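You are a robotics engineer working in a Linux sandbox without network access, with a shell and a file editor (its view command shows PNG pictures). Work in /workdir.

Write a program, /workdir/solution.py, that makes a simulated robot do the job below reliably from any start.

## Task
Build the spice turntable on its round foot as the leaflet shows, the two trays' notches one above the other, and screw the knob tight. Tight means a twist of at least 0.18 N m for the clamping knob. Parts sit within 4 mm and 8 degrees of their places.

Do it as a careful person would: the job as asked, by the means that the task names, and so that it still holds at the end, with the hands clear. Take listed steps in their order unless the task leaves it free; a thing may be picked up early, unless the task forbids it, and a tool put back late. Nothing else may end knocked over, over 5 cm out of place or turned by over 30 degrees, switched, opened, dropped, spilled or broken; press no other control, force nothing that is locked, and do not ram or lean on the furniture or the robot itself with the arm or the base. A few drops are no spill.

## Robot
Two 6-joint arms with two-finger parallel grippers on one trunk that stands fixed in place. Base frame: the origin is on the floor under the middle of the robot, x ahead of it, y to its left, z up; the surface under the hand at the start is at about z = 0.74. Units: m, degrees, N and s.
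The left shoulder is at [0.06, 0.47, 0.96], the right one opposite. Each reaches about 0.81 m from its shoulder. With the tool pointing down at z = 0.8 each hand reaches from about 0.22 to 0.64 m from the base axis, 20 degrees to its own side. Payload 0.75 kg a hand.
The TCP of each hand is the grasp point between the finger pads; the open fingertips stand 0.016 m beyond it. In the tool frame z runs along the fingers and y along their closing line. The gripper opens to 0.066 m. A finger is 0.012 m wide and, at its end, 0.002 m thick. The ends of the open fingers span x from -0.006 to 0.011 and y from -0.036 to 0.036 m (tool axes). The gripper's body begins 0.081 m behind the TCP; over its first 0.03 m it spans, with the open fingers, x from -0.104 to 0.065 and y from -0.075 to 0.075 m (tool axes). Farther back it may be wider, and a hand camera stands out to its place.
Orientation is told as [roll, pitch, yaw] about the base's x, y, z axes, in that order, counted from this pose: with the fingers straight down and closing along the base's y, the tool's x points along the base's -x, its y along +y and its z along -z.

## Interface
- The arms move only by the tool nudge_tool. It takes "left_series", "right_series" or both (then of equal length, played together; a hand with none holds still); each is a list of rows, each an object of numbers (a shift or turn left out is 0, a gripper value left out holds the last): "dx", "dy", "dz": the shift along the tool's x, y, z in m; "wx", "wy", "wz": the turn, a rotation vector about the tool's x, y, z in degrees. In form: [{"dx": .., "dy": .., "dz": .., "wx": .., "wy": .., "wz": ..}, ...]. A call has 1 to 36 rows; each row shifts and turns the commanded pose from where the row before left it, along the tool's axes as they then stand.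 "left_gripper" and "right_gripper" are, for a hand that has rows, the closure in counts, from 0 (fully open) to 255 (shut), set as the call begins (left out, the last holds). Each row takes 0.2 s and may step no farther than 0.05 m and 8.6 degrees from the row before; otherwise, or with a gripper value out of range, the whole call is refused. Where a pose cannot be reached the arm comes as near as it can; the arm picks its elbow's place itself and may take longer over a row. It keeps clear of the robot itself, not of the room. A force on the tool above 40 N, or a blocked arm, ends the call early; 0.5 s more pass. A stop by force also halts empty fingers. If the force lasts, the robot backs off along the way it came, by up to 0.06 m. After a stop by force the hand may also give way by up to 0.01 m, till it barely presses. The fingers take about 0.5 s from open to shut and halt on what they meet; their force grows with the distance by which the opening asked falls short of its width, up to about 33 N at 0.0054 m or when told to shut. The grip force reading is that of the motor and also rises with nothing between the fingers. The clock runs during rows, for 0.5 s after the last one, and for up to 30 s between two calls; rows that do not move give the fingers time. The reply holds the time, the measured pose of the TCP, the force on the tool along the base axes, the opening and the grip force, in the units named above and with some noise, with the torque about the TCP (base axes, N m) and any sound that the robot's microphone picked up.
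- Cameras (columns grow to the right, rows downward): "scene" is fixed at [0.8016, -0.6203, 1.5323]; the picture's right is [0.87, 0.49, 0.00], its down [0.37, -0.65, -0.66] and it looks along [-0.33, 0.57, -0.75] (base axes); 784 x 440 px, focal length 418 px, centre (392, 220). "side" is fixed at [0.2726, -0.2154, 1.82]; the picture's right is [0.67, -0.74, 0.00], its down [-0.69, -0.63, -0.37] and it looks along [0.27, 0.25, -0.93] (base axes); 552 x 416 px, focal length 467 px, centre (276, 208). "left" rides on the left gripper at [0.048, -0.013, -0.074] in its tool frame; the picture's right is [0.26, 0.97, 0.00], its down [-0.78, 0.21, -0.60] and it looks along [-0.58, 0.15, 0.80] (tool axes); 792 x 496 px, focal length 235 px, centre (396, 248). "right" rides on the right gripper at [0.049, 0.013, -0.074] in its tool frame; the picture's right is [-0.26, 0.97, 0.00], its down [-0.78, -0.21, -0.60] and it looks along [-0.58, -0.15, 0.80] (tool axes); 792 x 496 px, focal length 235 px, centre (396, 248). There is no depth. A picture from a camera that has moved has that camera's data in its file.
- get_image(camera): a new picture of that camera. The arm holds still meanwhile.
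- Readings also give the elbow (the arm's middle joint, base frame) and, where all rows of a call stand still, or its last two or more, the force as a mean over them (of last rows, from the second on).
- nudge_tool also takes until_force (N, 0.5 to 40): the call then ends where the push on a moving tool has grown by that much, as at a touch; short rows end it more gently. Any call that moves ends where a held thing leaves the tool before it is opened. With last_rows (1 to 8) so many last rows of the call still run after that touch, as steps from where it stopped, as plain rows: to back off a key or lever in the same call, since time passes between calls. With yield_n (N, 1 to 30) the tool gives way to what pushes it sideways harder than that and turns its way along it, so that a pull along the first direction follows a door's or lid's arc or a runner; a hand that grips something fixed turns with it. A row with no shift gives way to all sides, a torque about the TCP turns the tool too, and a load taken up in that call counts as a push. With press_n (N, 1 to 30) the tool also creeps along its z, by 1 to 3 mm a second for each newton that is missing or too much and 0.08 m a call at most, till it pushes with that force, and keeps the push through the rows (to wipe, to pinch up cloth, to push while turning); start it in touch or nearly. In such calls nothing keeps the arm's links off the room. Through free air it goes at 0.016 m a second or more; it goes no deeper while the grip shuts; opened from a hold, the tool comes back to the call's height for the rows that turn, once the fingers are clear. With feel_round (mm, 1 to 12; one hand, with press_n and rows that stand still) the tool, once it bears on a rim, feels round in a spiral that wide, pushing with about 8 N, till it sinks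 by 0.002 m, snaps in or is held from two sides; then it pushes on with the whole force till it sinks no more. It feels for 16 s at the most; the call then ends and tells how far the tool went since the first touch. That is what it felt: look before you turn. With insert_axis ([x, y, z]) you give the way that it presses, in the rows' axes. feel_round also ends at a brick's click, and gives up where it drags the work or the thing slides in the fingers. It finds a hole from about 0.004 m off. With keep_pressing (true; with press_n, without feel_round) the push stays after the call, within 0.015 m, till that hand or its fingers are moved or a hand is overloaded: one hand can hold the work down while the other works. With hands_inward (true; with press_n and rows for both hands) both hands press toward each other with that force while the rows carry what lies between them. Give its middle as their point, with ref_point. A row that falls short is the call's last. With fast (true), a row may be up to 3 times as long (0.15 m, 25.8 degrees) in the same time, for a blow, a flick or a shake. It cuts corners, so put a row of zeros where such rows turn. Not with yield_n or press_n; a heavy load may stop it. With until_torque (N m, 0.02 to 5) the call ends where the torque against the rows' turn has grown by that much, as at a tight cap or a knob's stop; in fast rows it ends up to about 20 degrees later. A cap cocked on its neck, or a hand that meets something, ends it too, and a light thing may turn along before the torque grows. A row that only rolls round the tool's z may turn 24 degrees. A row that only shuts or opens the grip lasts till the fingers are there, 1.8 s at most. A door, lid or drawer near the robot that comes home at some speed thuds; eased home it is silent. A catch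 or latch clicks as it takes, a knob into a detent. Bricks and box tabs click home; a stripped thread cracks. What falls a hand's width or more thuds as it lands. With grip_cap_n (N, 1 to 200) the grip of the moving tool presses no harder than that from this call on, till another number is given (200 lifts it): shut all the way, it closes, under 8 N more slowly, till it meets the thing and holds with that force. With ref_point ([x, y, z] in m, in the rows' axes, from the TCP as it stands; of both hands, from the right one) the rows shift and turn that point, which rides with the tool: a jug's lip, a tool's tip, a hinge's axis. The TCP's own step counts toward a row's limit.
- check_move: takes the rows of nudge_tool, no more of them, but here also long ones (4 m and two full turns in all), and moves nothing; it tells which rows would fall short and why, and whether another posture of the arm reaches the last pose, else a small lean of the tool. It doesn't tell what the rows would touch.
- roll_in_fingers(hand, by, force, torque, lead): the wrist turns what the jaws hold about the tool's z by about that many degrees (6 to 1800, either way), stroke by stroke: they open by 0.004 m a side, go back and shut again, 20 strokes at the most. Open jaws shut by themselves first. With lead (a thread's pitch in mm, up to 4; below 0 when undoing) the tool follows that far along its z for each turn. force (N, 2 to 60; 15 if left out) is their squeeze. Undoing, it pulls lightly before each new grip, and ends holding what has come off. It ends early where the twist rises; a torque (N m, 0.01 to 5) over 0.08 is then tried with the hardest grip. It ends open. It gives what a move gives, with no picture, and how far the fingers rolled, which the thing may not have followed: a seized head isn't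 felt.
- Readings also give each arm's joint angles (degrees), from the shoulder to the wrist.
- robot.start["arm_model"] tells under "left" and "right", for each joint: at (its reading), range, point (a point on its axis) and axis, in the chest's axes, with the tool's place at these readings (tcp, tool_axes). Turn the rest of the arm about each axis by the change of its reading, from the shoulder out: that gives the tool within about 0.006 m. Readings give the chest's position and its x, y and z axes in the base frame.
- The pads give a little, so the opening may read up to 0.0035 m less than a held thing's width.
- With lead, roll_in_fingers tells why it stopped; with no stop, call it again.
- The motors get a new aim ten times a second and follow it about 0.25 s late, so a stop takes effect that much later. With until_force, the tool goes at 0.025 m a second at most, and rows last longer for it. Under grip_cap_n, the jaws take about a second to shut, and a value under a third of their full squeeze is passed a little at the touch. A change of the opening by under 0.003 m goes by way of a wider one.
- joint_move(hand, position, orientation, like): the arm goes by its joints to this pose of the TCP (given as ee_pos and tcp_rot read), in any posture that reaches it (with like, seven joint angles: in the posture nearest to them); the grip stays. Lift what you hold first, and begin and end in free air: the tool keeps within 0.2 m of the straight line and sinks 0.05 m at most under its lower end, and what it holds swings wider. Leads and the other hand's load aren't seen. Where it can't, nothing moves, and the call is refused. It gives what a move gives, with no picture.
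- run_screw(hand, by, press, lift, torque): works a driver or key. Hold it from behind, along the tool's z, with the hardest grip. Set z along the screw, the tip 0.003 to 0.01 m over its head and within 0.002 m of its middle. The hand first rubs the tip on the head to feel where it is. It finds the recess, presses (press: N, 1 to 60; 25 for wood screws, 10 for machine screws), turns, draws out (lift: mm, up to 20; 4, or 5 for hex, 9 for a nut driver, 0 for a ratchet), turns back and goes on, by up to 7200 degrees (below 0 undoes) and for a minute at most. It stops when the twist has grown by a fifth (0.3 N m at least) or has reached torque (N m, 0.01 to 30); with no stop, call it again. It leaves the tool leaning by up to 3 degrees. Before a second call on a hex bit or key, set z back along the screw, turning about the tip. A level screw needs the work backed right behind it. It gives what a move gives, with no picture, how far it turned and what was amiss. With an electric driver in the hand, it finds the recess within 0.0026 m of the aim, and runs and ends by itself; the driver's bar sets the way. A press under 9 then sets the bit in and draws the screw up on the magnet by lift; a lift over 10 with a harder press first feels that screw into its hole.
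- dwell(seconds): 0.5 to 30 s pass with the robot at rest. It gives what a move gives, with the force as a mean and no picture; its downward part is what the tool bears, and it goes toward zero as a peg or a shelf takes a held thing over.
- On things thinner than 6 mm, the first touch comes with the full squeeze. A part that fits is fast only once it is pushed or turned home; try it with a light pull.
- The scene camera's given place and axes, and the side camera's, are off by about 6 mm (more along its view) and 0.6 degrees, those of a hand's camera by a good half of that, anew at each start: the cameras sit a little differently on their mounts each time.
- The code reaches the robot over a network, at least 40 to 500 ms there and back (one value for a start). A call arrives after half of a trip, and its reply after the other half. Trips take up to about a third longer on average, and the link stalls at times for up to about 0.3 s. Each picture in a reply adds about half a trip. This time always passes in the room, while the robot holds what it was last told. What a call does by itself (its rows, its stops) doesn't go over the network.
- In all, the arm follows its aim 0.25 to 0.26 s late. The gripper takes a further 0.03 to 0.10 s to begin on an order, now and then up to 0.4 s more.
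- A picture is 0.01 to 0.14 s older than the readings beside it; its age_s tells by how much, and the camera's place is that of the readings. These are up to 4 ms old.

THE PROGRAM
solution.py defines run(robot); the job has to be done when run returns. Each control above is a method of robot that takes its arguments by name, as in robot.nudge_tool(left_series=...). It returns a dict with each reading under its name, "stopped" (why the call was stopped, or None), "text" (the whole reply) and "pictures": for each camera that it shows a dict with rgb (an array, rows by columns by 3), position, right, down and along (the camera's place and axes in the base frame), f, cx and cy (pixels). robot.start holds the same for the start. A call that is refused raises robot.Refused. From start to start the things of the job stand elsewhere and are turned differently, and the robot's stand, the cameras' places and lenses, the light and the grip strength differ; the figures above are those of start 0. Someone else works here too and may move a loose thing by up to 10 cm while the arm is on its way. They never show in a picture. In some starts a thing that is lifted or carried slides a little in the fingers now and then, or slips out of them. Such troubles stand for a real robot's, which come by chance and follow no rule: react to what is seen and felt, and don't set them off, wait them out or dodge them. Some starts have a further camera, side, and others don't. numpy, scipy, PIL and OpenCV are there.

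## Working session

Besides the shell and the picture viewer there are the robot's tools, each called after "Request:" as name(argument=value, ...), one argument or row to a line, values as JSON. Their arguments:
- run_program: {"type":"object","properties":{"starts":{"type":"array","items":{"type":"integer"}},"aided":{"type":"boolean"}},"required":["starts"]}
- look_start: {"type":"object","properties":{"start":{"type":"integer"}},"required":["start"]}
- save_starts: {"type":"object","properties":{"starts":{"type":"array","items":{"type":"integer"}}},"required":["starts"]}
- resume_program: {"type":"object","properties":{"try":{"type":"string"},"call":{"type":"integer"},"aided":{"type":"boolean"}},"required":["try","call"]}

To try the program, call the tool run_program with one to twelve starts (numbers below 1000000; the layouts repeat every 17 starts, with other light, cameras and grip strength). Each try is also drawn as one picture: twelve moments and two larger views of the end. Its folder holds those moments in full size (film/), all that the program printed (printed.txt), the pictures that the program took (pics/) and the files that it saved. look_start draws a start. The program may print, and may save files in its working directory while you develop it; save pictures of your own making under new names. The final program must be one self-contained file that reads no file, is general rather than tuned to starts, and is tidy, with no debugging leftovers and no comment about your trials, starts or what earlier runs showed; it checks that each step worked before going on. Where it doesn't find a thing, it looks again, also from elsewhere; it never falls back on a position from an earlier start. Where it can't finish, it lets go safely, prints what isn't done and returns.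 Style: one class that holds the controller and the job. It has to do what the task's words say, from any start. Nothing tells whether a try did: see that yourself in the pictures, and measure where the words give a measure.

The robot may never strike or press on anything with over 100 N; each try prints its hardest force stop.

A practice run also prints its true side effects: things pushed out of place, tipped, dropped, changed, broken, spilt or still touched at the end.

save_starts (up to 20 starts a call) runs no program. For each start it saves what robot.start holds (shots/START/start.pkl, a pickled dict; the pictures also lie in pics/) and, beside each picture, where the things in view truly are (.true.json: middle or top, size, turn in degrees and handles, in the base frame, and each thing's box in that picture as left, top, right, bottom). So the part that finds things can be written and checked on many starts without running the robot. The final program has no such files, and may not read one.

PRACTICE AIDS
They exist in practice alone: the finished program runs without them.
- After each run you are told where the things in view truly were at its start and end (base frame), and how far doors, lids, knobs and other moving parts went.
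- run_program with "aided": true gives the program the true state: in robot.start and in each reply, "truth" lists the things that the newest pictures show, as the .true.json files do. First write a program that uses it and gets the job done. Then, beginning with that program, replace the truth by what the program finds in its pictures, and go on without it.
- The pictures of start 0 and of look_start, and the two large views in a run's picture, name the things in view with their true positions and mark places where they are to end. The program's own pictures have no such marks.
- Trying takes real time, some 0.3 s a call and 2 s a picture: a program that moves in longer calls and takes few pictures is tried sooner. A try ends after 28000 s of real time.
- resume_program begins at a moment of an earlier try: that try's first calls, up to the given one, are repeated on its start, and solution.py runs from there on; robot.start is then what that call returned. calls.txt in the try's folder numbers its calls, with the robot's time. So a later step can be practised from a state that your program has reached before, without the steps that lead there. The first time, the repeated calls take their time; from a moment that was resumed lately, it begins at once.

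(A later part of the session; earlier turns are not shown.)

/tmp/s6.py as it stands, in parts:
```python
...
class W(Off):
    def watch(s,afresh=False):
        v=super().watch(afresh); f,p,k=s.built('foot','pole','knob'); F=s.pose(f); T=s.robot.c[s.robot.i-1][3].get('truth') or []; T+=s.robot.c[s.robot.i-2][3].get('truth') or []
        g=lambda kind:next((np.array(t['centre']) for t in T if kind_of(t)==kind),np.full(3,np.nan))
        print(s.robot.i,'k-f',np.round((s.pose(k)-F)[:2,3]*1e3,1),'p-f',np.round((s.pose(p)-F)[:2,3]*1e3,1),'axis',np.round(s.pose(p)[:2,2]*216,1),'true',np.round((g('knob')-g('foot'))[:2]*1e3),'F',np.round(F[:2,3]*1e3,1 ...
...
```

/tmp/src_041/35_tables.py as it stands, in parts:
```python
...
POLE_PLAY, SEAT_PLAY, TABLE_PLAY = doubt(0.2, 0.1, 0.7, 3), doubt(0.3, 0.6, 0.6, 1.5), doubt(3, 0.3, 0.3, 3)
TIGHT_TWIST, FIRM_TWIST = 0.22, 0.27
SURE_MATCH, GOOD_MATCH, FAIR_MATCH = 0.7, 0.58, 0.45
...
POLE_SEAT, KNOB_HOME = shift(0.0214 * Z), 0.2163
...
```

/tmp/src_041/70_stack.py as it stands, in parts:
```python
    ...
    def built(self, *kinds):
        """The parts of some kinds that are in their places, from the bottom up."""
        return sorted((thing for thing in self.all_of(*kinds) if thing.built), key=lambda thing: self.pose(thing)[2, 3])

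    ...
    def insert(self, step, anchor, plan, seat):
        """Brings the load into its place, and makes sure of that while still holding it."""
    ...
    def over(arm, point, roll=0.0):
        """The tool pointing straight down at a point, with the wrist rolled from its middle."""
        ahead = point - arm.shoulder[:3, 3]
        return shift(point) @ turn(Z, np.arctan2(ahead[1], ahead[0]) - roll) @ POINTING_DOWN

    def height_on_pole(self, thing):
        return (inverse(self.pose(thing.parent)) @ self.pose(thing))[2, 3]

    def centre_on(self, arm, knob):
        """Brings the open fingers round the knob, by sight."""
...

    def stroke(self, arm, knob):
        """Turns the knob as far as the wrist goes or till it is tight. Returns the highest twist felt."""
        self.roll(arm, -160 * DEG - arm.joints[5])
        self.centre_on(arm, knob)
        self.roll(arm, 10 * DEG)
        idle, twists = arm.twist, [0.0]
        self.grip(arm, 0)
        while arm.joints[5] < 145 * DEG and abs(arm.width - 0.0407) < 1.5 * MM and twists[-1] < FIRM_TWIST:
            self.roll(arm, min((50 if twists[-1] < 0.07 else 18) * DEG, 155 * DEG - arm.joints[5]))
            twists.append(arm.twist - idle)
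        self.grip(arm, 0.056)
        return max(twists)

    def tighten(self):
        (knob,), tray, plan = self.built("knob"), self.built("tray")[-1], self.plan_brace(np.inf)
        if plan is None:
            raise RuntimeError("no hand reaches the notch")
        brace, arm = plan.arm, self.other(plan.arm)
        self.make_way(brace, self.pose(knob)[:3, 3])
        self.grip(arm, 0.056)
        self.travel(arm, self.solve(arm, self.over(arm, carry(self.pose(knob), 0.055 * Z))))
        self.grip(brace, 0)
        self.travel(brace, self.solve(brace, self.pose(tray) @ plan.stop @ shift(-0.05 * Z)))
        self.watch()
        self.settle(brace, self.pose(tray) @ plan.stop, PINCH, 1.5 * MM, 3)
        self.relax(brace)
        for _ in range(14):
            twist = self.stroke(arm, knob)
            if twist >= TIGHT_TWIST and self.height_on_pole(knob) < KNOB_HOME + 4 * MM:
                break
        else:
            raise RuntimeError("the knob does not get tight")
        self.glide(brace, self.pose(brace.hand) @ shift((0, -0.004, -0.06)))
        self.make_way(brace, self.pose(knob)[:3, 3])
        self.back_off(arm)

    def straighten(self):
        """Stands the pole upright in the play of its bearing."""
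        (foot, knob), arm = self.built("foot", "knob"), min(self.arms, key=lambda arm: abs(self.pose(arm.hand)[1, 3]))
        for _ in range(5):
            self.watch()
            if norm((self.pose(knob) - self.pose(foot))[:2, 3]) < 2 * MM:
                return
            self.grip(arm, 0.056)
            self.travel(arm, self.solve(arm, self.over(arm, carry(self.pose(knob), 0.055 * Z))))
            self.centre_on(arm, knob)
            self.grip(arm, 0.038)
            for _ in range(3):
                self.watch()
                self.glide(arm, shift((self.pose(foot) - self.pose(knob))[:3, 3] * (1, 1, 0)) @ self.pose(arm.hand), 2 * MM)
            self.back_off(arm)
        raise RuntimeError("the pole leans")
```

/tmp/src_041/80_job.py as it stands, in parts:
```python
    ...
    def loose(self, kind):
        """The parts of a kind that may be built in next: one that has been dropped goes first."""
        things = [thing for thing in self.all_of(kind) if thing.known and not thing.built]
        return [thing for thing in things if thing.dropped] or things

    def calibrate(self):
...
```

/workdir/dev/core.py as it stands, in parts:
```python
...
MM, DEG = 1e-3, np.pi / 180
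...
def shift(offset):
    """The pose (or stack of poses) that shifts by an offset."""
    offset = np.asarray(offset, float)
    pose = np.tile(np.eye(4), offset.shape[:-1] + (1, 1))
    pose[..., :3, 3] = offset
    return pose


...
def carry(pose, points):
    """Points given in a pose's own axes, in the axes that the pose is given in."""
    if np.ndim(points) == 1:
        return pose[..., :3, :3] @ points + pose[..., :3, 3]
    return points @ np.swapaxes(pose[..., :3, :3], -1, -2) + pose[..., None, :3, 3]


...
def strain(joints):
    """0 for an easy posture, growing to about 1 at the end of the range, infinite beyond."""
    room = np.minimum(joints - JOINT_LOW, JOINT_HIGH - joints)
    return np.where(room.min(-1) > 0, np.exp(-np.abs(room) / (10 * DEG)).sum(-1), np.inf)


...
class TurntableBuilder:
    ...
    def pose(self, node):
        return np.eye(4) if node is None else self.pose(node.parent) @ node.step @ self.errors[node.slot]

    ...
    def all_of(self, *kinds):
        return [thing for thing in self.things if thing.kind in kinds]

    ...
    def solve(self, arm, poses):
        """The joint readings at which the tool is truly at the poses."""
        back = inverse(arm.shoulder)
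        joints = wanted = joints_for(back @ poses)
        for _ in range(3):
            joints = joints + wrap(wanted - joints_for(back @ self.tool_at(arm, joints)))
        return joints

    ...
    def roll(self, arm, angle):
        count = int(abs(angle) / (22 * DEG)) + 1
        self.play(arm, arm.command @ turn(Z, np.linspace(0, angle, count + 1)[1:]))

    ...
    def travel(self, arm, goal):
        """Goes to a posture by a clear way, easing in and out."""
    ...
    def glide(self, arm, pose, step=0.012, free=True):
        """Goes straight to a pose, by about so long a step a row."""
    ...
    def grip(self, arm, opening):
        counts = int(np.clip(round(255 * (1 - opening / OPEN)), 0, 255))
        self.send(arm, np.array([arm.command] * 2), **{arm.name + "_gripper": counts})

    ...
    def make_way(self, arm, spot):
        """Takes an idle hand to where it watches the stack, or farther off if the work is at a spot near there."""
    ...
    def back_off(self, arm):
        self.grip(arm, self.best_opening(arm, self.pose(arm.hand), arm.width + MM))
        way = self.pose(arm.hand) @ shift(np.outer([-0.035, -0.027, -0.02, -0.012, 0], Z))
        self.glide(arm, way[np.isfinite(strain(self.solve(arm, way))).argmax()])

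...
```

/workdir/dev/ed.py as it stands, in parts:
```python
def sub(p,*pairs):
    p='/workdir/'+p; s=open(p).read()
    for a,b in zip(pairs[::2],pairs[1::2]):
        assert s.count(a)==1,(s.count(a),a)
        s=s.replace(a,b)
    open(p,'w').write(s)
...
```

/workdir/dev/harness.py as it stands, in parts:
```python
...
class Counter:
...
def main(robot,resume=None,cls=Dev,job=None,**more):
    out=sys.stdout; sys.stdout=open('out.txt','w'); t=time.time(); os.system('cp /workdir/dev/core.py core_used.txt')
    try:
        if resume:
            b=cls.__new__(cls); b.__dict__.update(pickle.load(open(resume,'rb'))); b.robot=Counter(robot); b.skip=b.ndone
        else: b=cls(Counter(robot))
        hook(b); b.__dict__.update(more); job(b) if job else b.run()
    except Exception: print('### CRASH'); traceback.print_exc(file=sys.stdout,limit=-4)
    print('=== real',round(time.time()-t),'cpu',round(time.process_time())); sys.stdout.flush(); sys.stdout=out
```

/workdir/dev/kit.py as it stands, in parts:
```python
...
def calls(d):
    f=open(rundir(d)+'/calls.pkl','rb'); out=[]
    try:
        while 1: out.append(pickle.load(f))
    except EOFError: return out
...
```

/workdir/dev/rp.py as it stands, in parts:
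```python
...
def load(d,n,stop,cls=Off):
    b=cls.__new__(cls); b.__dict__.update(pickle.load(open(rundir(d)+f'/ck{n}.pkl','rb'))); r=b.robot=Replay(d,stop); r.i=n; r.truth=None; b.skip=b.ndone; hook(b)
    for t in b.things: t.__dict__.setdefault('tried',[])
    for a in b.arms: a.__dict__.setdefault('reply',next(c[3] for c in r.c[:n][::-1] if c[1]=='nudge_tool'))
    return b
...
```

```bash
cd /workdir; export OMP_NUM_THREADS=1; python3 - <<'E'
import sys; sys.path.insert(0,'dev')
from ed import *
s=open('src/70_stack.py').read(); i=s.index('    def straighten(self):')
s=s[:i]+'''    def leans(self, foot, knob):
        """Tells whether the knob is off the foot's axis, as the hands see it from both sides."""
        for arm in self.arms:
            self.make_way(arm, self.pose(foot)[:3, 3])
        self.watch()
        return norm((self.pose(knob) - self.pose(foot))[:2, 3]) > 2.4 * MM

    def straighten(self):
        """Stands the pole upright in the play of its bearing."""
        foot, knob = self.built("foot", "knob")
        if not self.leans(foot, knob):
            return
        above = carry(self.pose(knob), 0.055 * Z)
        arm = min(self.arms, key=lambda arm: strain(self.solve(arm, self.over(arm, above))))
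        self.grip(arm, 0.056)
        self.travel(arm, self.solve(arm, self.over(arm, above)))
        self.centre_on(arm, knob)
        self.grip(arm, 0.038)
        for _ in range(3):
            self.watch()
            offset = (self.pose(foot) - self.pose(knob))[:3, 3] * (1, 1, 0)
            self.glide(arm, shift(offset) @ self.pose(arm.hand), 2 * MM)
        self.back_off(arm)
        if self.leans(foot, knob):
            raise RuntimeError("the pole leans")

'''
open('src/70_stack.py','w').write(s)
E
./build.sh; W=140 ./l 042_start107 240 296 | grep -v "look \|move . 1 " | head -60; echo;  W=140 ./l 042_start102 120 132 | grep -v "look \|move . 1 "
```

```text
[242] fit stack 75 [0.4 0.1 -0.1 0.1 -0.1 0.5]
[242] fit divider 66 [65, 57] [3 -0.7 -5.8 -0.7 -11.1 -0.4]
[244] # lined divider vision error [3.4 -7.6 2.2 1]
[246] fit stack 76 [0.2 -0 -0.1 -0 -0 0]
[246] fit divider 75 [76, 71] [9.2 -0.6 -6.3 -0.3 -16.4 0.9]
[247] move l 2 by [3.6 -6 -12.7] err [2 1 1.6] 0.4 F [-1.9 2.1 0.3] w 3.8
[250] fit stack 76 [-0.1 0.7 -0 1.1 0.1 -0]
[250] fit divider 73 [74, 62] [8.6 -0.8 -7.3 -0.4 -15.4 0.6]
[253] # lined divider vision error [-0.7 -0.9 2.5 -0.7]
[254] push l 7 by [-0.9 1.5 -17.8] err [2.6 -6.9 15.7] 2.4 F [-1.9 2.4 16.4] w 3.8
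[255] push l 2 by [-1.1 2 -3.6] err [1.1 -1.9 3.8] 0.6 F [-0.2 1 7.9] w 3.8
[257] fit stack 77 [0.1 0.1 -0 0.3 0.3 -0.1]
[257] fit divider 75 [77, 52] [9.3 -0.9 -7.9 -0.2 -16.4 0.9]
[257] ### TROUBLE the divider has not gone in ['install', 'insert', 'check_depth']
[258] push l 1 by [0 -0 0] err [0 -0 0.1] 0.0 F [0 -1.4 2] w 3.8
[259] push r 1 by [0 0 0] err [0 0 0] 0.0 F [0.1 -0.5 -0.3] w 65.4
[260] move l 4 by [-0 0 30] err [0.5 0.1 -0.5] 0.1 F [-0.6 0.3 -2.7] w 3.8
[261] fit divider 78 [78] [11.2 -0.7 -6.8 -0.5 -12 0.1]
[261] # lifted divider True e1t1 T 1
[261] ## spin -160
[261] # take pole right cost 1.1 lean 20 drop [0.3 0.02 0.76]
[262] move l 11 by [23 190.3 59.3] err [-2.2 -3.8 -1.8] 0.3 F [2.2 -0.5 0.4] w 3.8
[264] move r 11 by [-1.5 213.9 37.8] err [1.5 0.4 1.6] 0.4 F [-2.4 -4 -1.2] w 45.6
[266] fit stack 71 [-0.1 -0.6 -0.1 -0.9 -0.5 -0.6]
[266] fit divider 82 [83, 62] [11.1 -0.6 -6.8 -0.5 -12.8 0]
[267] move r 4 by [4.4 10.1 -41.5] err [0.7 0.7 2.6] 0.7 F [0.2 0.5 1.5] w 45.6
[270] fit stack 72 [-0.4 -0.2 0.1 -0 -0 -0.7]
[270] fit divider 78 [80, 67] [11.2 -0.6 -6.4 -0.5 -12.3 -0]
[272] move r 3 by [-4.3 9 -28] err [1.3 -0.5 0.3] 0.1 F [0.3 0.1 1.5] w 44.5
[276] push r 27 by [0.4 -0.8 -0] err [0.8 1.9 0.4] 0.4 F [-2.9 -6.2 0.6] w 15.6
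[278] move r 2 by [-5 4.4 18.9] err [0.3 2.2 0.5] 0.5 F [-0.6 -3.3 0.2] w 38.4
[280] fit stack 71 [0.8 -0.3 -0 0.1 0.1 0.4]
[280] fit divider 77 [77, 0] [11.6 -0.6 -6.1 -0.2 -14 0.5]
[280] # take divider right cost 0.5 lean 30 drop 0.0 [0.43 -0.29 0.75]
[281] ### TROUBLE the right arm has no clear way ['install', 'pick', 'take_hold', 'close_on', 'close_on', 'travel']
[282] push l 1 by [0 0 0] err [0.5 0.3 -0.6] 0.3 F [1.8 -0.7 0.6] w 3.8
[283] push r 1 by [0 -0 0] err [0.5 0.6 -6.5] 0.7 F [0.7 3.3 -0.1] w 44.5
[285] move r 3 by [-12.6 -5.8 28.1] err [1.5 -0.2 2.3] 0.5 F [0.9 4.2 -0.1] w 65.4
[286] move l 4 by [0 0 30] err [0.2 -0.1 -1.6] 0.2 F [0 -0.6 -2.3] w 3.8
[287] fit divider 81 [80] [11.2 -0.5 -5.4 -0.3 -12.6 0.2]
[287] # lifted divider True e2t17 T 18
[287] # take divider right cost 0.7 lean 30 drop 0.0 [0.43 -0.34 0.75]
[288] move l 4 by [4.4 1.8 -23.8] err [-1.1 -0.3 -0] 0.3 F [0.5 -1.1 0.5] w 3.8
[290] move r 21 by [112.4 -372.3 -132.4] err [-3.1 3.3 -2.8] 0.2 F [2.3 1.6 -1.3] w 44.5
[291] fit divider 64 [64] [0.3 1.2 0 0 0.1 -1.8]
[292] move r 4 by [18.2 2.5 -36.1] err [-1.8 0.4 0.1] 0.4 F [-1.9 -0.8 1.6] w 44.5
[294] fit divider 72 [72] [0.1 0.2 -0 0.4 0 0.6]

[120] move l 4 by [3.2 -13 -34] err [0.6 1.3 -0.4] 0.1 F [-1 4 -0.7] w 43.3
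[122] fit bearing 90 [90, 76] [-0.2 -0 0.3 -0.1 0 0.1]
[125] # lined bearing vision error [0 0.6 0.2 -38.2]
[126] push l 17 by [0.5 0.4 -18.5] err [0.7 -1.3 6.3] 0.3 F [-2.4 7.1 5] w 43.3
[127] push l 4 by [-4.4 7.8 -14.3] err [4.2 -7.1 14.2] 1.9 F [1 -2.7 9.2] w 43.3
[128] push l 2 by [-1.6 2.8 -5.4] err [1.8 -3.1 7.4] 0.5 F [-1.2 1.5 -2] w 43.3
[130] fit bearing 88 [90, 68] [0 -0.1 -0.3 0.4 -0.5 1.6]
[130] ### TROUBLE the bearing has not gone in ['install', 'insert', 'check_depth']
[131] push l 1 by [-0 -0 -0] err [0.1 0 2.1] 0.3 F [-1.5 1.6 -1.2] w 43.3
[132] push r 1 by [0 -0 -0] err [0 -0 -0.1] 0.1 F [-0.6 0.8 0.7] w 66.0
```

```bash
cd /workdir; for d in runs/039* runs/040* runs/042*; do echo -n "$(basename $d) "; grep "# stroke" $d/out.txt | tail -1 | sed 's/  */ /g; s/0\././g' | cut -d' ' -f5- | cut -c1-150; done; grep -n "twist" src/40_filter.py
```

```text
039_start52 .27 [.01 .08 .06 .07 .14 .16 .2 .27 .28] pole[ -1. . 877.]y138.0t0 knob[ -1. . 991.]y-106.0t1
039_start53 .32 [.03 .05 .04 .08 .16 .23 .28 .35] pole[ -3. -2. 877.]y-7.0t2 knob[ -6. -4. 99.]y-27.0t2
039_start56 .32 [.02 .01 .09 .06 .19 .18 .29 .34] pole[ 2. 4. 878.]y112.0t2 knob[ 4. 8. 99.]y89.0t2
039_start57 .28 [.05 .06 .04 .05 .13 .17 .19 .27 .28 .33] pole[ -2. -2. 877.]y-175.0t1 knob[ -3. -4. 99.]y-86.0t1
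039_start59 .22 [-.01 .06 .08 .05 .04 .04 .14 .14 .21] pole[ -1. . 877.]y84.0t0 knob[ -2. -1. 99.]y-28.0t1
039_start61 039_start62 .28 [.03 .09 .1 .1 .04 .18 .18 .24 .31] pole[ . -1. 877.]y-34.0t0 knob[ . -1. 99.]y-127.0t0
039_start66 .29 [.02 .06 .13 .07 .1 .14 .15 .23 .27 .31] pole[ -3. -3. 877.]y-169.0t2 knob[ -5. -6. 99.]y5.0t2
040_start61 .29 [.02 .22 .31] pole[ . 1. 877.]y116.0t0 knob[ 1. 1. 99.]y-125.0t0
040_start70 .28 [.04 .06 .06 .05 .16 .23 .25 .3 .32] pole[ -2. -2. 877.]y-5.0t1 knob[ -4. -4. 99.]y72.0t2
040_start71 040_start76 .31 [.01 .07 .06 .07 .17 .22 .26 .32] pole[ -3. -2. 877.]y77.0t2 knob[ -6. -3. 99.]y-56.0t2
040_start78 .34 [. .2 .21 .21 .34] pole[ . 1. 877.]y116.0t0 knob[ . 1. 99.]y-116.0t0
040_start82 .24 [.06 .05 .06 .06 .08 .2 .23 .25 .3 ] pole[ . 1. 877.]y-67.0t0 knob[ 1. 1. 99.]y-107.0t1
040_start83 .3 [.05 .09 .09 .07 .22 .25 .3 .3 .35] pole[ -3. -1. 877.]y158.0t1 knob[ -5. -2. 99.]y-161.0t1
040_start84 .32 [.07 .06 .17 .21 .24 .28 .33 .39] pole[ . 3. 877.]y31.0t2 knob[ 1. 6. 99.]y13.0t2
042_start102 .34 [.04 .29 .38] pole[ 1. 2. 877.]y119.0t1 knob[ 2. 4. 99.]y-138.0t1
042_start103 .3 [.04 .28 .34] pole[ -1. -2. 877.]y98.0t1 knob[ -2. -3. 99.]y-174.0t1
042_start104 .29 [.04 .07 .04 .07 .18 .25 .29 .33] pole[ -2. -2. 877.]y4.0t2 knob[ -4. -5. 99.]y-118.0t2
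042_start105 .33 [.02 .07 .07 .11 .09 .2 .27 .29 .35] pole[ -4. -1. 878.]y149.0t2 knob[ -9. -2. 99.]y-18.0t3
042_start106 .3 [.03 .04 .07 .07 .15 .23 .26 .26 .33] pole[ -2. -1. 877.]y-17.0t1 knob[ -3. -3. 99.]y-8.0t1
042_start107 .28 [-.02 .08 .04 .03 .15 .19 .21 .26] pole[ . 1. 877.]y-153.0t0 knob[ . 1. 99.]y86.0t0
042_start108 .28 [. .08 .03 .06 .1 .17 .21 .23 .28] pole[ -6. -2. 878.]y-26.0t4 knob[-13. -4. 991.]y-44.0t4
042_start109 .29 [.06 .08 .06 .09 .19 .17 .2 .27 .29 .35] pole[ 1. 2. 877.]y28.0t1 knob[ 1. 5. 99.]y-2.0t1
042_start110 .28 [.04 .05 .06 .04 .15 .19 .2 .23 .27 .32] pole[ . . 877.]y-81.0t0 knob[ . -1. 99.]y-95.0t0
042_start111 .29 [.04 .24 .33] pole[ . . 877.]y106.0t0 knob[ -1. -1. 99.]y98.0t0
72:        self.errors[node.slot] = from_twist(keep * to_twist(self.errors[node.slot]))
83:        """How a node moves, as a twist about the base's origin, with each error in the filter."""
99:        arm.twist, arm.reply = reply[arm.name + "_torque"][2], reply
195:            self.errors = before @ from_twist((gain @ change).reshape(-1, 6))
```

```bash
cd /workdir; grep -l -i "crack" runs/*/out.txt runs/*/printed.txt 2>/dev/null | head; grep -h "heard" runs/*/out.txt | grep -o "heard: [a-z, ]*" | sort | uniq -c; export OMP_NUM_THREADS=1; cat > /tmp/s7.py <<'E'
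import glob,pickle,os
for d in sorted(glob.glob('/workdir/runs/0[12]*'))+sorted(glob.glob('/workdir/runs/03[0-5]*')):
    if not os.path.exists(d+'/calls.pkl'): continue
    f=open(d+'/calls.pkl','rb'); out=[]
    try:
        while True:
            c=pickle.load(f); r=c[3]
            for a in('left','right'):
                if a+'_torque' in r and .036<r[a+'_width']<.048 and .985<r[a+'_ee_pos'][2]<1.03 and r[a+'_finger_force']>10 and abs(r[a+'_torque'][2])>.36: out.append((c[0],r[a+'_torque'][2],round(r[a+'_width']*1e3,1),r[a+'_finger_force']))
    except Exception: pass
    if out: print(os.path.basename(d),out[:14])
E
python3 /tmp/s7.py | cut -c1-420
```

```text
     17 heard: thud
031_start8 [(54, 0.37, 40.8, 32.7), (55, 0.47, 40.8, 32.8), (56, 0.37, 41.0, 32.6), (63, 0.61, 40.2, 32.7)]
034_start41 [(677, 0.4, 39.6, 32.8)]
034_start43 [(687, 0.4, 39.7, 31.2)]
035_start50 [(674, 0.38, 39.8, 26.7)]
```

```bash
cd /workdir; export OMP_NUM_THREADS=1; cat > /tmp/s8.py <<'E'
import glob,pickle,os,sys
def calls(d):
    f=open(d+'/calls.pkl','rb'); out=[]
    try:
        while True: out.append(pickle.load(f))
    except Exception: return out
C=calls('/workdir/runs/031_start8')
for c in C[44:70]:
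    r=c[3]; a='left' if 'left_series' in c[2] else 'right'
    if c[1]!='get_image': print(c[0],c[1][:5],r[a+'_torque'][2],round(r[a+'_width']*1e3,1),round(r[a+'_joint angles'][6]),end=' | ')
    else: print([(t['name'][-4:],t['yaw']) for t in r.get('truth') or [] if 'knob' in t['name'] or 'pole' in t['name']],end=' | ')
print()
for d in sorted(glob.glob('/workdir/runs/04[02]*')):
    C=calls(d); o=[(r[a+'_torque'][2],round(r[a+'_width']*1e3,1),r[a+'_finger_force']) for c in C for r in [c[3]] for a in ('left','right') if a+'_torque' in r and .036<r[a+'_width']<.048 and .975<r[a+'_ee_pos'][2]<1.04 and r[a+'_finger_force']>20 and r[a+'_torque'][2]>.25 and c[0]>500]
    print(os.path.basename(d),o[:4])
E
python3 /tmp/s8.py | cut -c1-1500
```

```text
[('pole', 31.0), ('knob', 30.0)] | 46 nudge 0.13 40.8 -10 | 47 nudge 0.13 40.8 10 | 48 nudge 0.14 40.8 30 | [('pole', 30.0), ('knob', -30.0)] | 50 nudge 0.18 40.8 50 | 51 nudge 0.27 40.8 70 | 52 nudge 0.32 40.8 90 | [('pole', 29.0), ('knob', -89.0)] | 54 nudge 0.37 40.8 110 | 55 nudge 0.47 40.8 130 | 56 nudge 0.37 41.0 150 | [('pole', 27.0), ('knob', -141.0)] | 58 nudge 0.05 55.8 150 | 59 nudge -0.01 55.8 -149 | 60 nudge 0.04 55.8 -149 | 61 nudge 0.06 40.0 -149 | 62 nudge 0.02 39.8 -149 | 63 nudge 0.61 40.2 -130 | 64 nudge 0.06 28.2 -109 | 65 nudge -0.04 0.0 -90 | [('pole', 24.0), ('knob', -144.0)] | 67 nudge 0.0 0.0 -70 | 68 nudge 0.06 0.0 -50 | 69 nudge 0.04 0.0 -30 | [('pole', 25.0), ('knob', -143.0)] | 
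040_start61 [(0.31, 41.0, 23.0)]
040_start70 [(0.3, 39.6, 32.8), (0.32, 39.6, 32.0)]
040_start71 []
040_start76 [(0.26, 39.7, 31.9), (0.32, 39.7, 31.8)]
040_start78 [(0.34, 39.7, 26.9)]
040_start82 [(0.3, 39.6, 27.3)]
040_start83 [(0.3, 40.0, 24.6), (0.3, 40.0, 25.0), (0.35, 40.0, 25.5)]
040_start84 [(0.28, 39.8, 22.0), (0.33, 39.8, 22.2), (0.39, 39.8, 22.0)]
042_start102 [(0.29, 39.8, 24.2), (0.38, 39.8, 24.0)]
042_start103 [(0.28, 39.8, 31.1), (0.34, 39.8, 32.1)]
042_start104 [(0.29, 39.6, 33.1), (0.33, 39.6, 33.3)]
042_start105 [(0.27, 39.8, 27.2), (0.29, 39.8, 27.0), (0.35, 39.8, 27.1)]
042_start106 [(0.26, 39.6, 32.0), (0.26, 39.6, 33.0), (0.33, 39.6, 32.0)]
042_start107 [(0.26, 39.9, 24.5)]
042_start108 [(0.28, 39.6, 30.0)]
042_start109 [(0.27, 40.8, 33.3), (0.29, 40.8, 32.7), (0.35, 40.8, 32.9)]
042_start110 [(0.27, 40.3, 32.6), (0.32, 40.3, 33.1)]
042_start111 [(0.33, 39.7, 32.9)]
```

```bash
cd /workdir; export OMP_NUM_THREADS=1; python3 - <<'E'
import sys; sys.path.insert(0,'dev')
from ed import *
sub('src/35_tables.py','TIGHT_TWIST, FIRM_TWIST = 0.22, 0.27','WRIST_FRICTION, TIGHT_TWIST, FIRM_TWIST = 0.03, 0.23, 0.28')
sub('src/70_stack.py','def stroke(self, arm, knob):','def stroke(self, arm, knob, gently):',
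'idle, twists = arm.twist, [0.0]','idle, twists = max(arm.twist, WRIST_FRICTION), [0.0]',
'''            self.roll(arm, min((50 if twists[-1] < 0.07 else 18) * DEG, 155 * DEG - arm.joints[5]))
''','''            step = 17 if gently or twists[-1] > 0.07 else 50
            self.roll(arm, min(step * DEG, 155 * DEG - arm.joints[5]))
''','''        for _ in range(14):
            twist = self.stroke(arm, knob)
            if twist >= TIGHT_TWIST and self.height_on_pole(knob) < KNOB_HOME + 4 * MM:
                break
''','''        twists = [0.0]
        for _ in range(14):
            twists.append(self.stroke(arm, knob, gently=twists[-1] > TIGHT_TWIST / 2))
            tight = twists[-1] >= FIRM_TWIST or min(twists[-2:]) >= TIGHT_TWIST
            if tight and self.height_on_pole(knob) < KNOB_HOME + 4 * MM:
                break
''')
sub('src/80_job.py','''one that has been dropped goes first."""
        things = [thing for thing in self.all_of(kind) if thing.known and not thing.built]
        return [thing for thing in things if thing.dropped] or things
''','''one that is held or has been dropped goes first."""
        things = [thing for thing in self.all_of(kind) if thing.known and not thing.built]
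        held = [arm.held for arm in self.arms if arm.held in things]
        return held or [thing for thing in things if thing.dropped] or things
''')
E
./build.sh; cat src/40_filter.py | sed -n 1,110p; cat dev/mockall.sh
```

```text
class TurntableBuilder:
    """The controller and the job."""

    def __init__(self, robot):
        self.robot = robot
        self.random = np.random.default_rng(0)
        self.nodes, self.things, self.arms, self.cameras = [], [], [], {}
        self.errors, self.covariance = np.zeros((0, 4, 4)), np.zeros((0, 0))
        for name, side in (("left", 1), ("right", -1)):
            self.arms.append(self.add_arm(name, side))
        for name, picture in robot.start["pictures"].items():
            if name not in self.cameras:
                self.cameras[name] = self.add_node(None, self.camera_pose(picture), doubt(5, 11, 0.5, 0.5), arm=None)
        self.add_thing("stand", shift(STAND * Z), doubt(2, 2, 0.1, 0.1))
        for kind, count in INVENTORY.items():
            for _ in range(count):
                self.forget(self.add_thing(kind, np.eye(4), np.zeros(6)))

    # ------------------------------------------------------------ the filter

    def add_node(self, parent, step, deviations, **more):
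        """A pose in the filter: its parent's pose, then a known step, then an estimated error."""
        node = Record(slot=len(self.nodes), parent=parent, step=step, **more)
        self.nodes.append(node)
        self.errors = np.concatenate([self.errors, [np.eye(4)]])
        self.covariance = np.pad(self.covariance, (0, 6))
        self.loosen(node, deviations)
        return node

    def drop_nodes(self, count):
        """Keeps only so many of the filter's nodes."""
        self.nodes, self.errors = self.nodes[:count], self.errors[:count]
        self.covariance = self.covariance[:6 * count, :6 * count]

    def add_arm(self, name, side):
        start = self.robot.start
        arm = Record(name=name, side=side, links=[], held=None, joints=None, bias=np.zeros(6), push=np.zeros(3),
                     trend=np.zeros(6), shoulder=shift((0.06, 0.47 * side, 0.96)), wall=WALLS[name], leaning=False)
        arm.base = self.add_node(None, arm.shoulder, doubt(3, 3, 0.1, 0.1))
        for axis in JOINT_AXES:
            deviations = doubt(0.4, 0.4, 0.05, 0.05) + np.r_[0, 0, 0, axis] * (2.5 if axis[0] else 1.0) * DEG
            arm.links.append(self.add_node((arm.links or [arm.base])[-1], np.eye(4), deviations))
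        arm.hand = self.add_node(arm.links[-1], FLANGE, HAND_WOBBLE)
        arm.pinch = self.add_node(arm.hand, shift(PINCH), np.zeros(6))
        arm.fingers = [self.add_node(arm.hand, np.eye(4), np.zeros(6), kind=kind, shape=shape_of(kind))
                       for kind in ("near finger", "far finger")]
        self.read_arm(arm, start)
        arm.command = self.command_for(arm, arm.joints, arm.trend)
        picture = start["pictures"].get(name) or self.robot.get_image(camera=name)["pictures"][name]
        mount = inverse(arm.shoulder @ tool_pose(arm.joints)) @ self.camera_pose(picture)
        self.cameras[name] = self.add_node(arm.hand, mount, doubt(2.5, 3.5, 0.3, 0.3), arm=arm)
        return arm

    def add_thing(self, kind, pose, deviations):
        thing = self.add_node(None, pose, deviations, kind=kind, shape=shape_of(kind), known=True, built=False,
                              dropped=False, misses=0, tried=[])
        self.things.append(thing)
        return thing

    def pose(self, node):
        return np.eye(4) if node is None else self.pose(node.parent) @ node.step @ self.errors[node.slot]

    @staticmethod
    def span(node):
        return slice(6 * node.slot, 6 * node.slot + 6)

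    def loosen(self, node, deviations):
        self.covariance[self.span(node), self.span(node)] += np.diag(np.square(deviations))

    def fade(self, node, keep, deviations):
        """Keeps only a share of what is known about a node's error."""
        self.errors[node.slot] = from_twist(keep * to_twist(self.errors[node.slot]))
        self.covariance[self.span(node)] *= keep
        self.covariance[:, self.span(node)] *= keep
        self.loosen(node, deviations * np.sqrt(1 - keep ** 2))

    def assume(self, thing, parent, pose, deviations):
        """Takes a thing to be at a pose, riding on a parent from now on."""
        thing.parent, thing.step, thing.known, thing.misses = parent, inverse(self.pose(parent)) @ pose, True, 0
        self.fade(thing, 0, deviations)

    def motion(self, node):
        """How a node moves, as a twist about the base's origin, with each error in the filter."""
        result = np.zeros((6, len(self.covariance)))
        while node is not None:
            pose, block = self.pose(node), result[:, self.span(node)]
            block[:3, :3] = block[3:, 3:] = pose[:3, :3]
            block[:3, 3:] = np.cross(pose[:3, 3], pose[:3, :3].T).T
            node = node.parent
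        return result

    def read_arm(self, arm, reply):
        reading = shift(reply[arm.name + "_ee_pos"])
        reading[:3, :3] = Rotation.from_euler("xyz", reply[arm.name + "_tcp_rot"], degrees=True).as_matrix() * (-1, 1, -1)
        joints = joints_for(inverse(arm.shoulder) @ reading)
        if arm.joints is not None:
            self.fade(arm.hand, np.exp(-0.02 - np.abs(joints - arm.joints).max() / 0.6), HAND_WOBBLE)
        arm.joints, arm.width, arm.force = joints, reply[arm.name + "_width"], np.array(reply[arm.name + "_force"])
        arm.twist, arm.reply = reply[arm.name + "_torque"][2], reply
        for finger, sign in zip(arm.fingers, (-1, 1)):
            finger.step = shift(sign * arm.width / 2 * Y)
        for link, step in zip(arm.links, joint_steps(joints)):
            link.step = step

    # ------------------------------------------------------------ seeing

    @staticmethod
    def camera_pose(picture):
        pose = shift(picture["position"])
        pose[:3, :3] = Rotation.from_matrix(np.c_[picture["right"], picture["down"], picture["along"]]).as_matrix()
cd /workdir; export OMP_NUM_THREADS=1; (python3 dev/mock.py 0 1 2 3 4 5 6 7 > /tmp/m1.txt 2>&1 &  python3 dev/mock.py 8 9 10 11 12 13 14 15 16 > /tmp/m2.txt 2>&1; wait)
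cat /tmp/m1.txt /tmp/m2.txt | grep -oE "^== [0-9]+|noway|TROUBLE.*|NUDGE|HAND|Error.*|[a-z]{3}[LR]([4-9]|[1-9][0-9])\.[0-9]/-?[0-9]+|calls [0-9]+" | tr '\n' ' ' | sed 's/==/\n/g'
```

```bash
cd /workdir; python3 - <<'E'
import ast,re,collections
src=open('dev/core.py').read(); t=ast.parse(src)
words=collections.Counter(re.findall(r'[A-Za-z_]\w*',re.sub(r'""".*?"""|#.*','',src,flags=re.S if False else 0)))
for n in ast.walk(t):
    if isinstance(n,ast.FunctionDef):
        if words[n.name]<2: print('unused def',n.name)
        loads={x.id for x in ast.walk(n) if isinstance(x,ast.Name) and isinstance(x.ctx,ast.Load)}
        st={x.id for x in ast.walk(n) if isinstance(x,ast.Name) and isinstance(x.ctx,ast.Store)}|{a.arg for a in n.args.args}
        u=st-loads-{'_'}
        if u: print(n.name,'unused',u)
for n in t.body:
    if isinstance(n,ast.Assign):
        for x in ast.walk(n):
            if isinstance(x,ast.Name) and isinstance(x.ctx,ast.Store) and words[x.id]<2: print('unused const',x.id)
al={x.attr for x in ast.walk(t) if isinstance(x,ast.Attribute) and isinstance(x.ctx,ast.Load)}
print({x.attr for x in ast.walk(t) if isinstance(x,ast.Attribute) and isinstance(x.ctx,ast.Store)}-al)
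print({k.arg for x in ast.walk(t) if isinstance(x,ast.Call) and getattr(x.func,'id','')=='Record' for k in x.keywords}-al)
print(sum(isinstance(n,ast.FunctionDef) for n in t.body),'module functions')
E
grep -n '.\{121,\}' src/*.py
```

```text
unused def __init__
{'force'}
{None}
75 module functions
src/20_shapes.py:151:    return make_shape([lathe([(0, 0), (10.8, 0), (10.8, 7.8), (20.6, 7.8), (20.6, 21.6), (17.1, 21.6), (17.1, 24), (0, 24)])],
src/20_shapes.py:156:    profile = [(0, 0), (69.6, 0), (69.6, 11.3), (29, 16.2), (29, 46), (22.4, 46), (22.4, 40.2), (10.2, 40.2), (10.2, 15), (0, 15)]
src/32_search.py:22:    weights = norm(np.cross(steps, SIGHTS[sight]), axis=1) * (1 + rim[edges]) * ~hidden(eye, points, [(shape, np.eye(4))])
src/32_search.py:39:    near = 1 / (1 + np.min([np.square(values - mean) @ (1 / 12 / spread ** 2) for mean, spread in np.float32(TINTS[kind])], 0))
src/32_search.py:67:        weight, score = np.sqrt(view.focal / np.maximum(depth[shown], 0.15) * MM), np.mean(met * sample(view.unexplained, first), 1)
src/32_search.py:107:    top = np.float32(np.hypot(GROUND[..., 0] - 0.06, np.abs(GROUND[..., 1]) - 0.47) < 0.8) * (GROUND[..., 0] > STAND_EDGE + 0.01)
src/35_tables.py:31:                      frames=np.concatenate(shift([[(x, 0, 0.019)] for x in (-0.029, 0.029)]) @ turn(X, [np.pi / 2, -np.pi / 2]))),
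src/40_filter.py:94:        reading[:3, :3] = Rotation.from_euler("xyz", reply[arm.name + "_tcp_rot"], degrees=True).as_matrix() * (-1, 1, -1)
src/40_filter.py:171:        tries = self.random.normal(size=(int(np.clip(200 * blur, 400, 3000)), len(ways))) * np.minimum(reach / blurs, 1.1)
src/47_find.py:55:        tilts = random.choice([0, 15, 30, 45, 60, 75, 90, 90, 90, 120, 180] if shape.height < 0.1 else [87, 90], count) * fallen
src/47_find.py:73:            brood = shift(twists[..., :3]) @ best[:, None] @ shift(shape.middle) @ turn(twists[..., 3:]) @ shift(-shape.middle)
src/47_find.py:122:            close = any(norm(spot - view.pose[:3, 3]) < 0.2 + 2 * thing.shape.radius for view in views if self.faces(thing, view))
src/47_find.py:142:            if self.missing("divider") and not self.built("foot") and board.known and not self.overlaps(shape_of("divider"), rack):
src/47_find.py:170:            places += [Record(kind=kind, spot=pose[:3, 3], radius=0.15) for kind in SMALL for pose in self.last_poses(kind)]
src/47_find.py:200:        for arm, (x, y, lean) in product(self.arms, ((0.48, 0.12, 20), (0.31, 0.12, 0), (0.55, 0.37, 15), (0.34, 0.4, 0))):
src/50_motion.py:34:        body = np.maximum([np.hypot(x - 0.06, np.abs(y) - 0.47) - 0.06, x - STAND_EDGE - 0.013], [z - 1.08, z - STAND - 3 * MM])
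src/50_motion.py:35:        result = np.minimum(np.min([z - TABLE, *body] + [arm.wall - arm.side * y for arm in self.arms], 0) - radii, most)
src/50_motion.py:60:        fingers = np.c_[carry(self.pose(other.hand), np.outer([0, -0.045], Z)), other.width / 2 + np.array([0.015, 0.035])]
src/50_motion.py:182:        low, high = np.minimum(JOINT_LOW - 5 * DEG, arm.joints - DEG), np.maximum(JOINT_HIGH + 5 * DEG, arm.joints + DEG)
src/60_handling.py:137:        for foot, (x, y, z) in product(self.built("foot"), ((0.08, 0.24, 0.31), (0, 0.23, 0.29), (0.09, 0.21, 0.22), (0, 0.23, 0.22))):
src/60_handling.py:156:        poses = np.array([shift(up * Z + back * inward) @ tool for up, back in ((0.03, 0.01), (0.02, 0.025), (0.01, 0.01), (0, 0))])
src/60_handling.py:158:        return postures[np.argmin(strain(postures) + 0.5 * np.arange(4) + 4 * self.crowding(self.clearance(arm, postures) / 2))]
src/60_handling.py:222:        ways = [self.ways_to_take(giver, thing, (widths[0] + 9) * MM, spare=True), grasps_of(thing.kind, taker.side, False)]
src/60_handling.py:232:            sides.append(Record(arm=arm, opening=(width + 16) * MM, grasps=grasps[best], costs=costs[best, None] + 2 * strains,
src/60_handling.py:237:        costs = give.costs[:, None] + take.costs + self.crowding(np.array(apart) - 7 * MM)[..., None] + 3 * places[:, 2, 3]
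src/60_handling.py:272:            steps, gain = np.outer(np.linspace(0, 0.08, 9), way), way @ unit((0.36, 0.25 * arm.side, middle[2]) - middle)
src/60_handling.py:284:                cost += self.crowding(min(self.room(arm, raised, 0, thing).min(), on_top or self.room(arm, raised[0], 0, None)))
src/70_stack.py:84:            options = [self.plan_transfer(foot, site @ turn(Z, yaw_of(self.pose(foot)) + turns), 3 * np.abs(turns), arms=[arm])
src/70_stack.py:103:            clear = sorted((thing for thing in plan.clear if thing.kind in SMALL), key=lambda thing: -thing.shape.height)
src/70_stack.py:139:        self.bring_over(arm, anchor, inverse(self.pose(anchor)) @ at(back, entry + radius * tip + 4 * MM, tip), 0.9 * MM)
src/70_stack.py:193:        return cheapest(self.plan_transfer(thing, goals, costs, step.entry, step.drop, limit) for thing in self.loose(step.kind))
src/70_stack.py:205:            plan = self.turn_to_suit(partial(self.plan_step, step, anchor), 4 if step.kind in ("tray", "divider") else 50)
src/70_stack.py:304:        self.assume(knob, knob.parent, self.pose(knob.parent) @ shift(self.height_on_pole(knob) * Z), doubt(0.3, 2, 0.6, 0))
src/70_stack.py:307:        tool = shift(carry(self.pose(knob), 0.022 * Z)) @ turn(Z, yaw_of(self.pose(arm.hand) @ POINTING_DOWN)) @ POINTING_DOWN
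```

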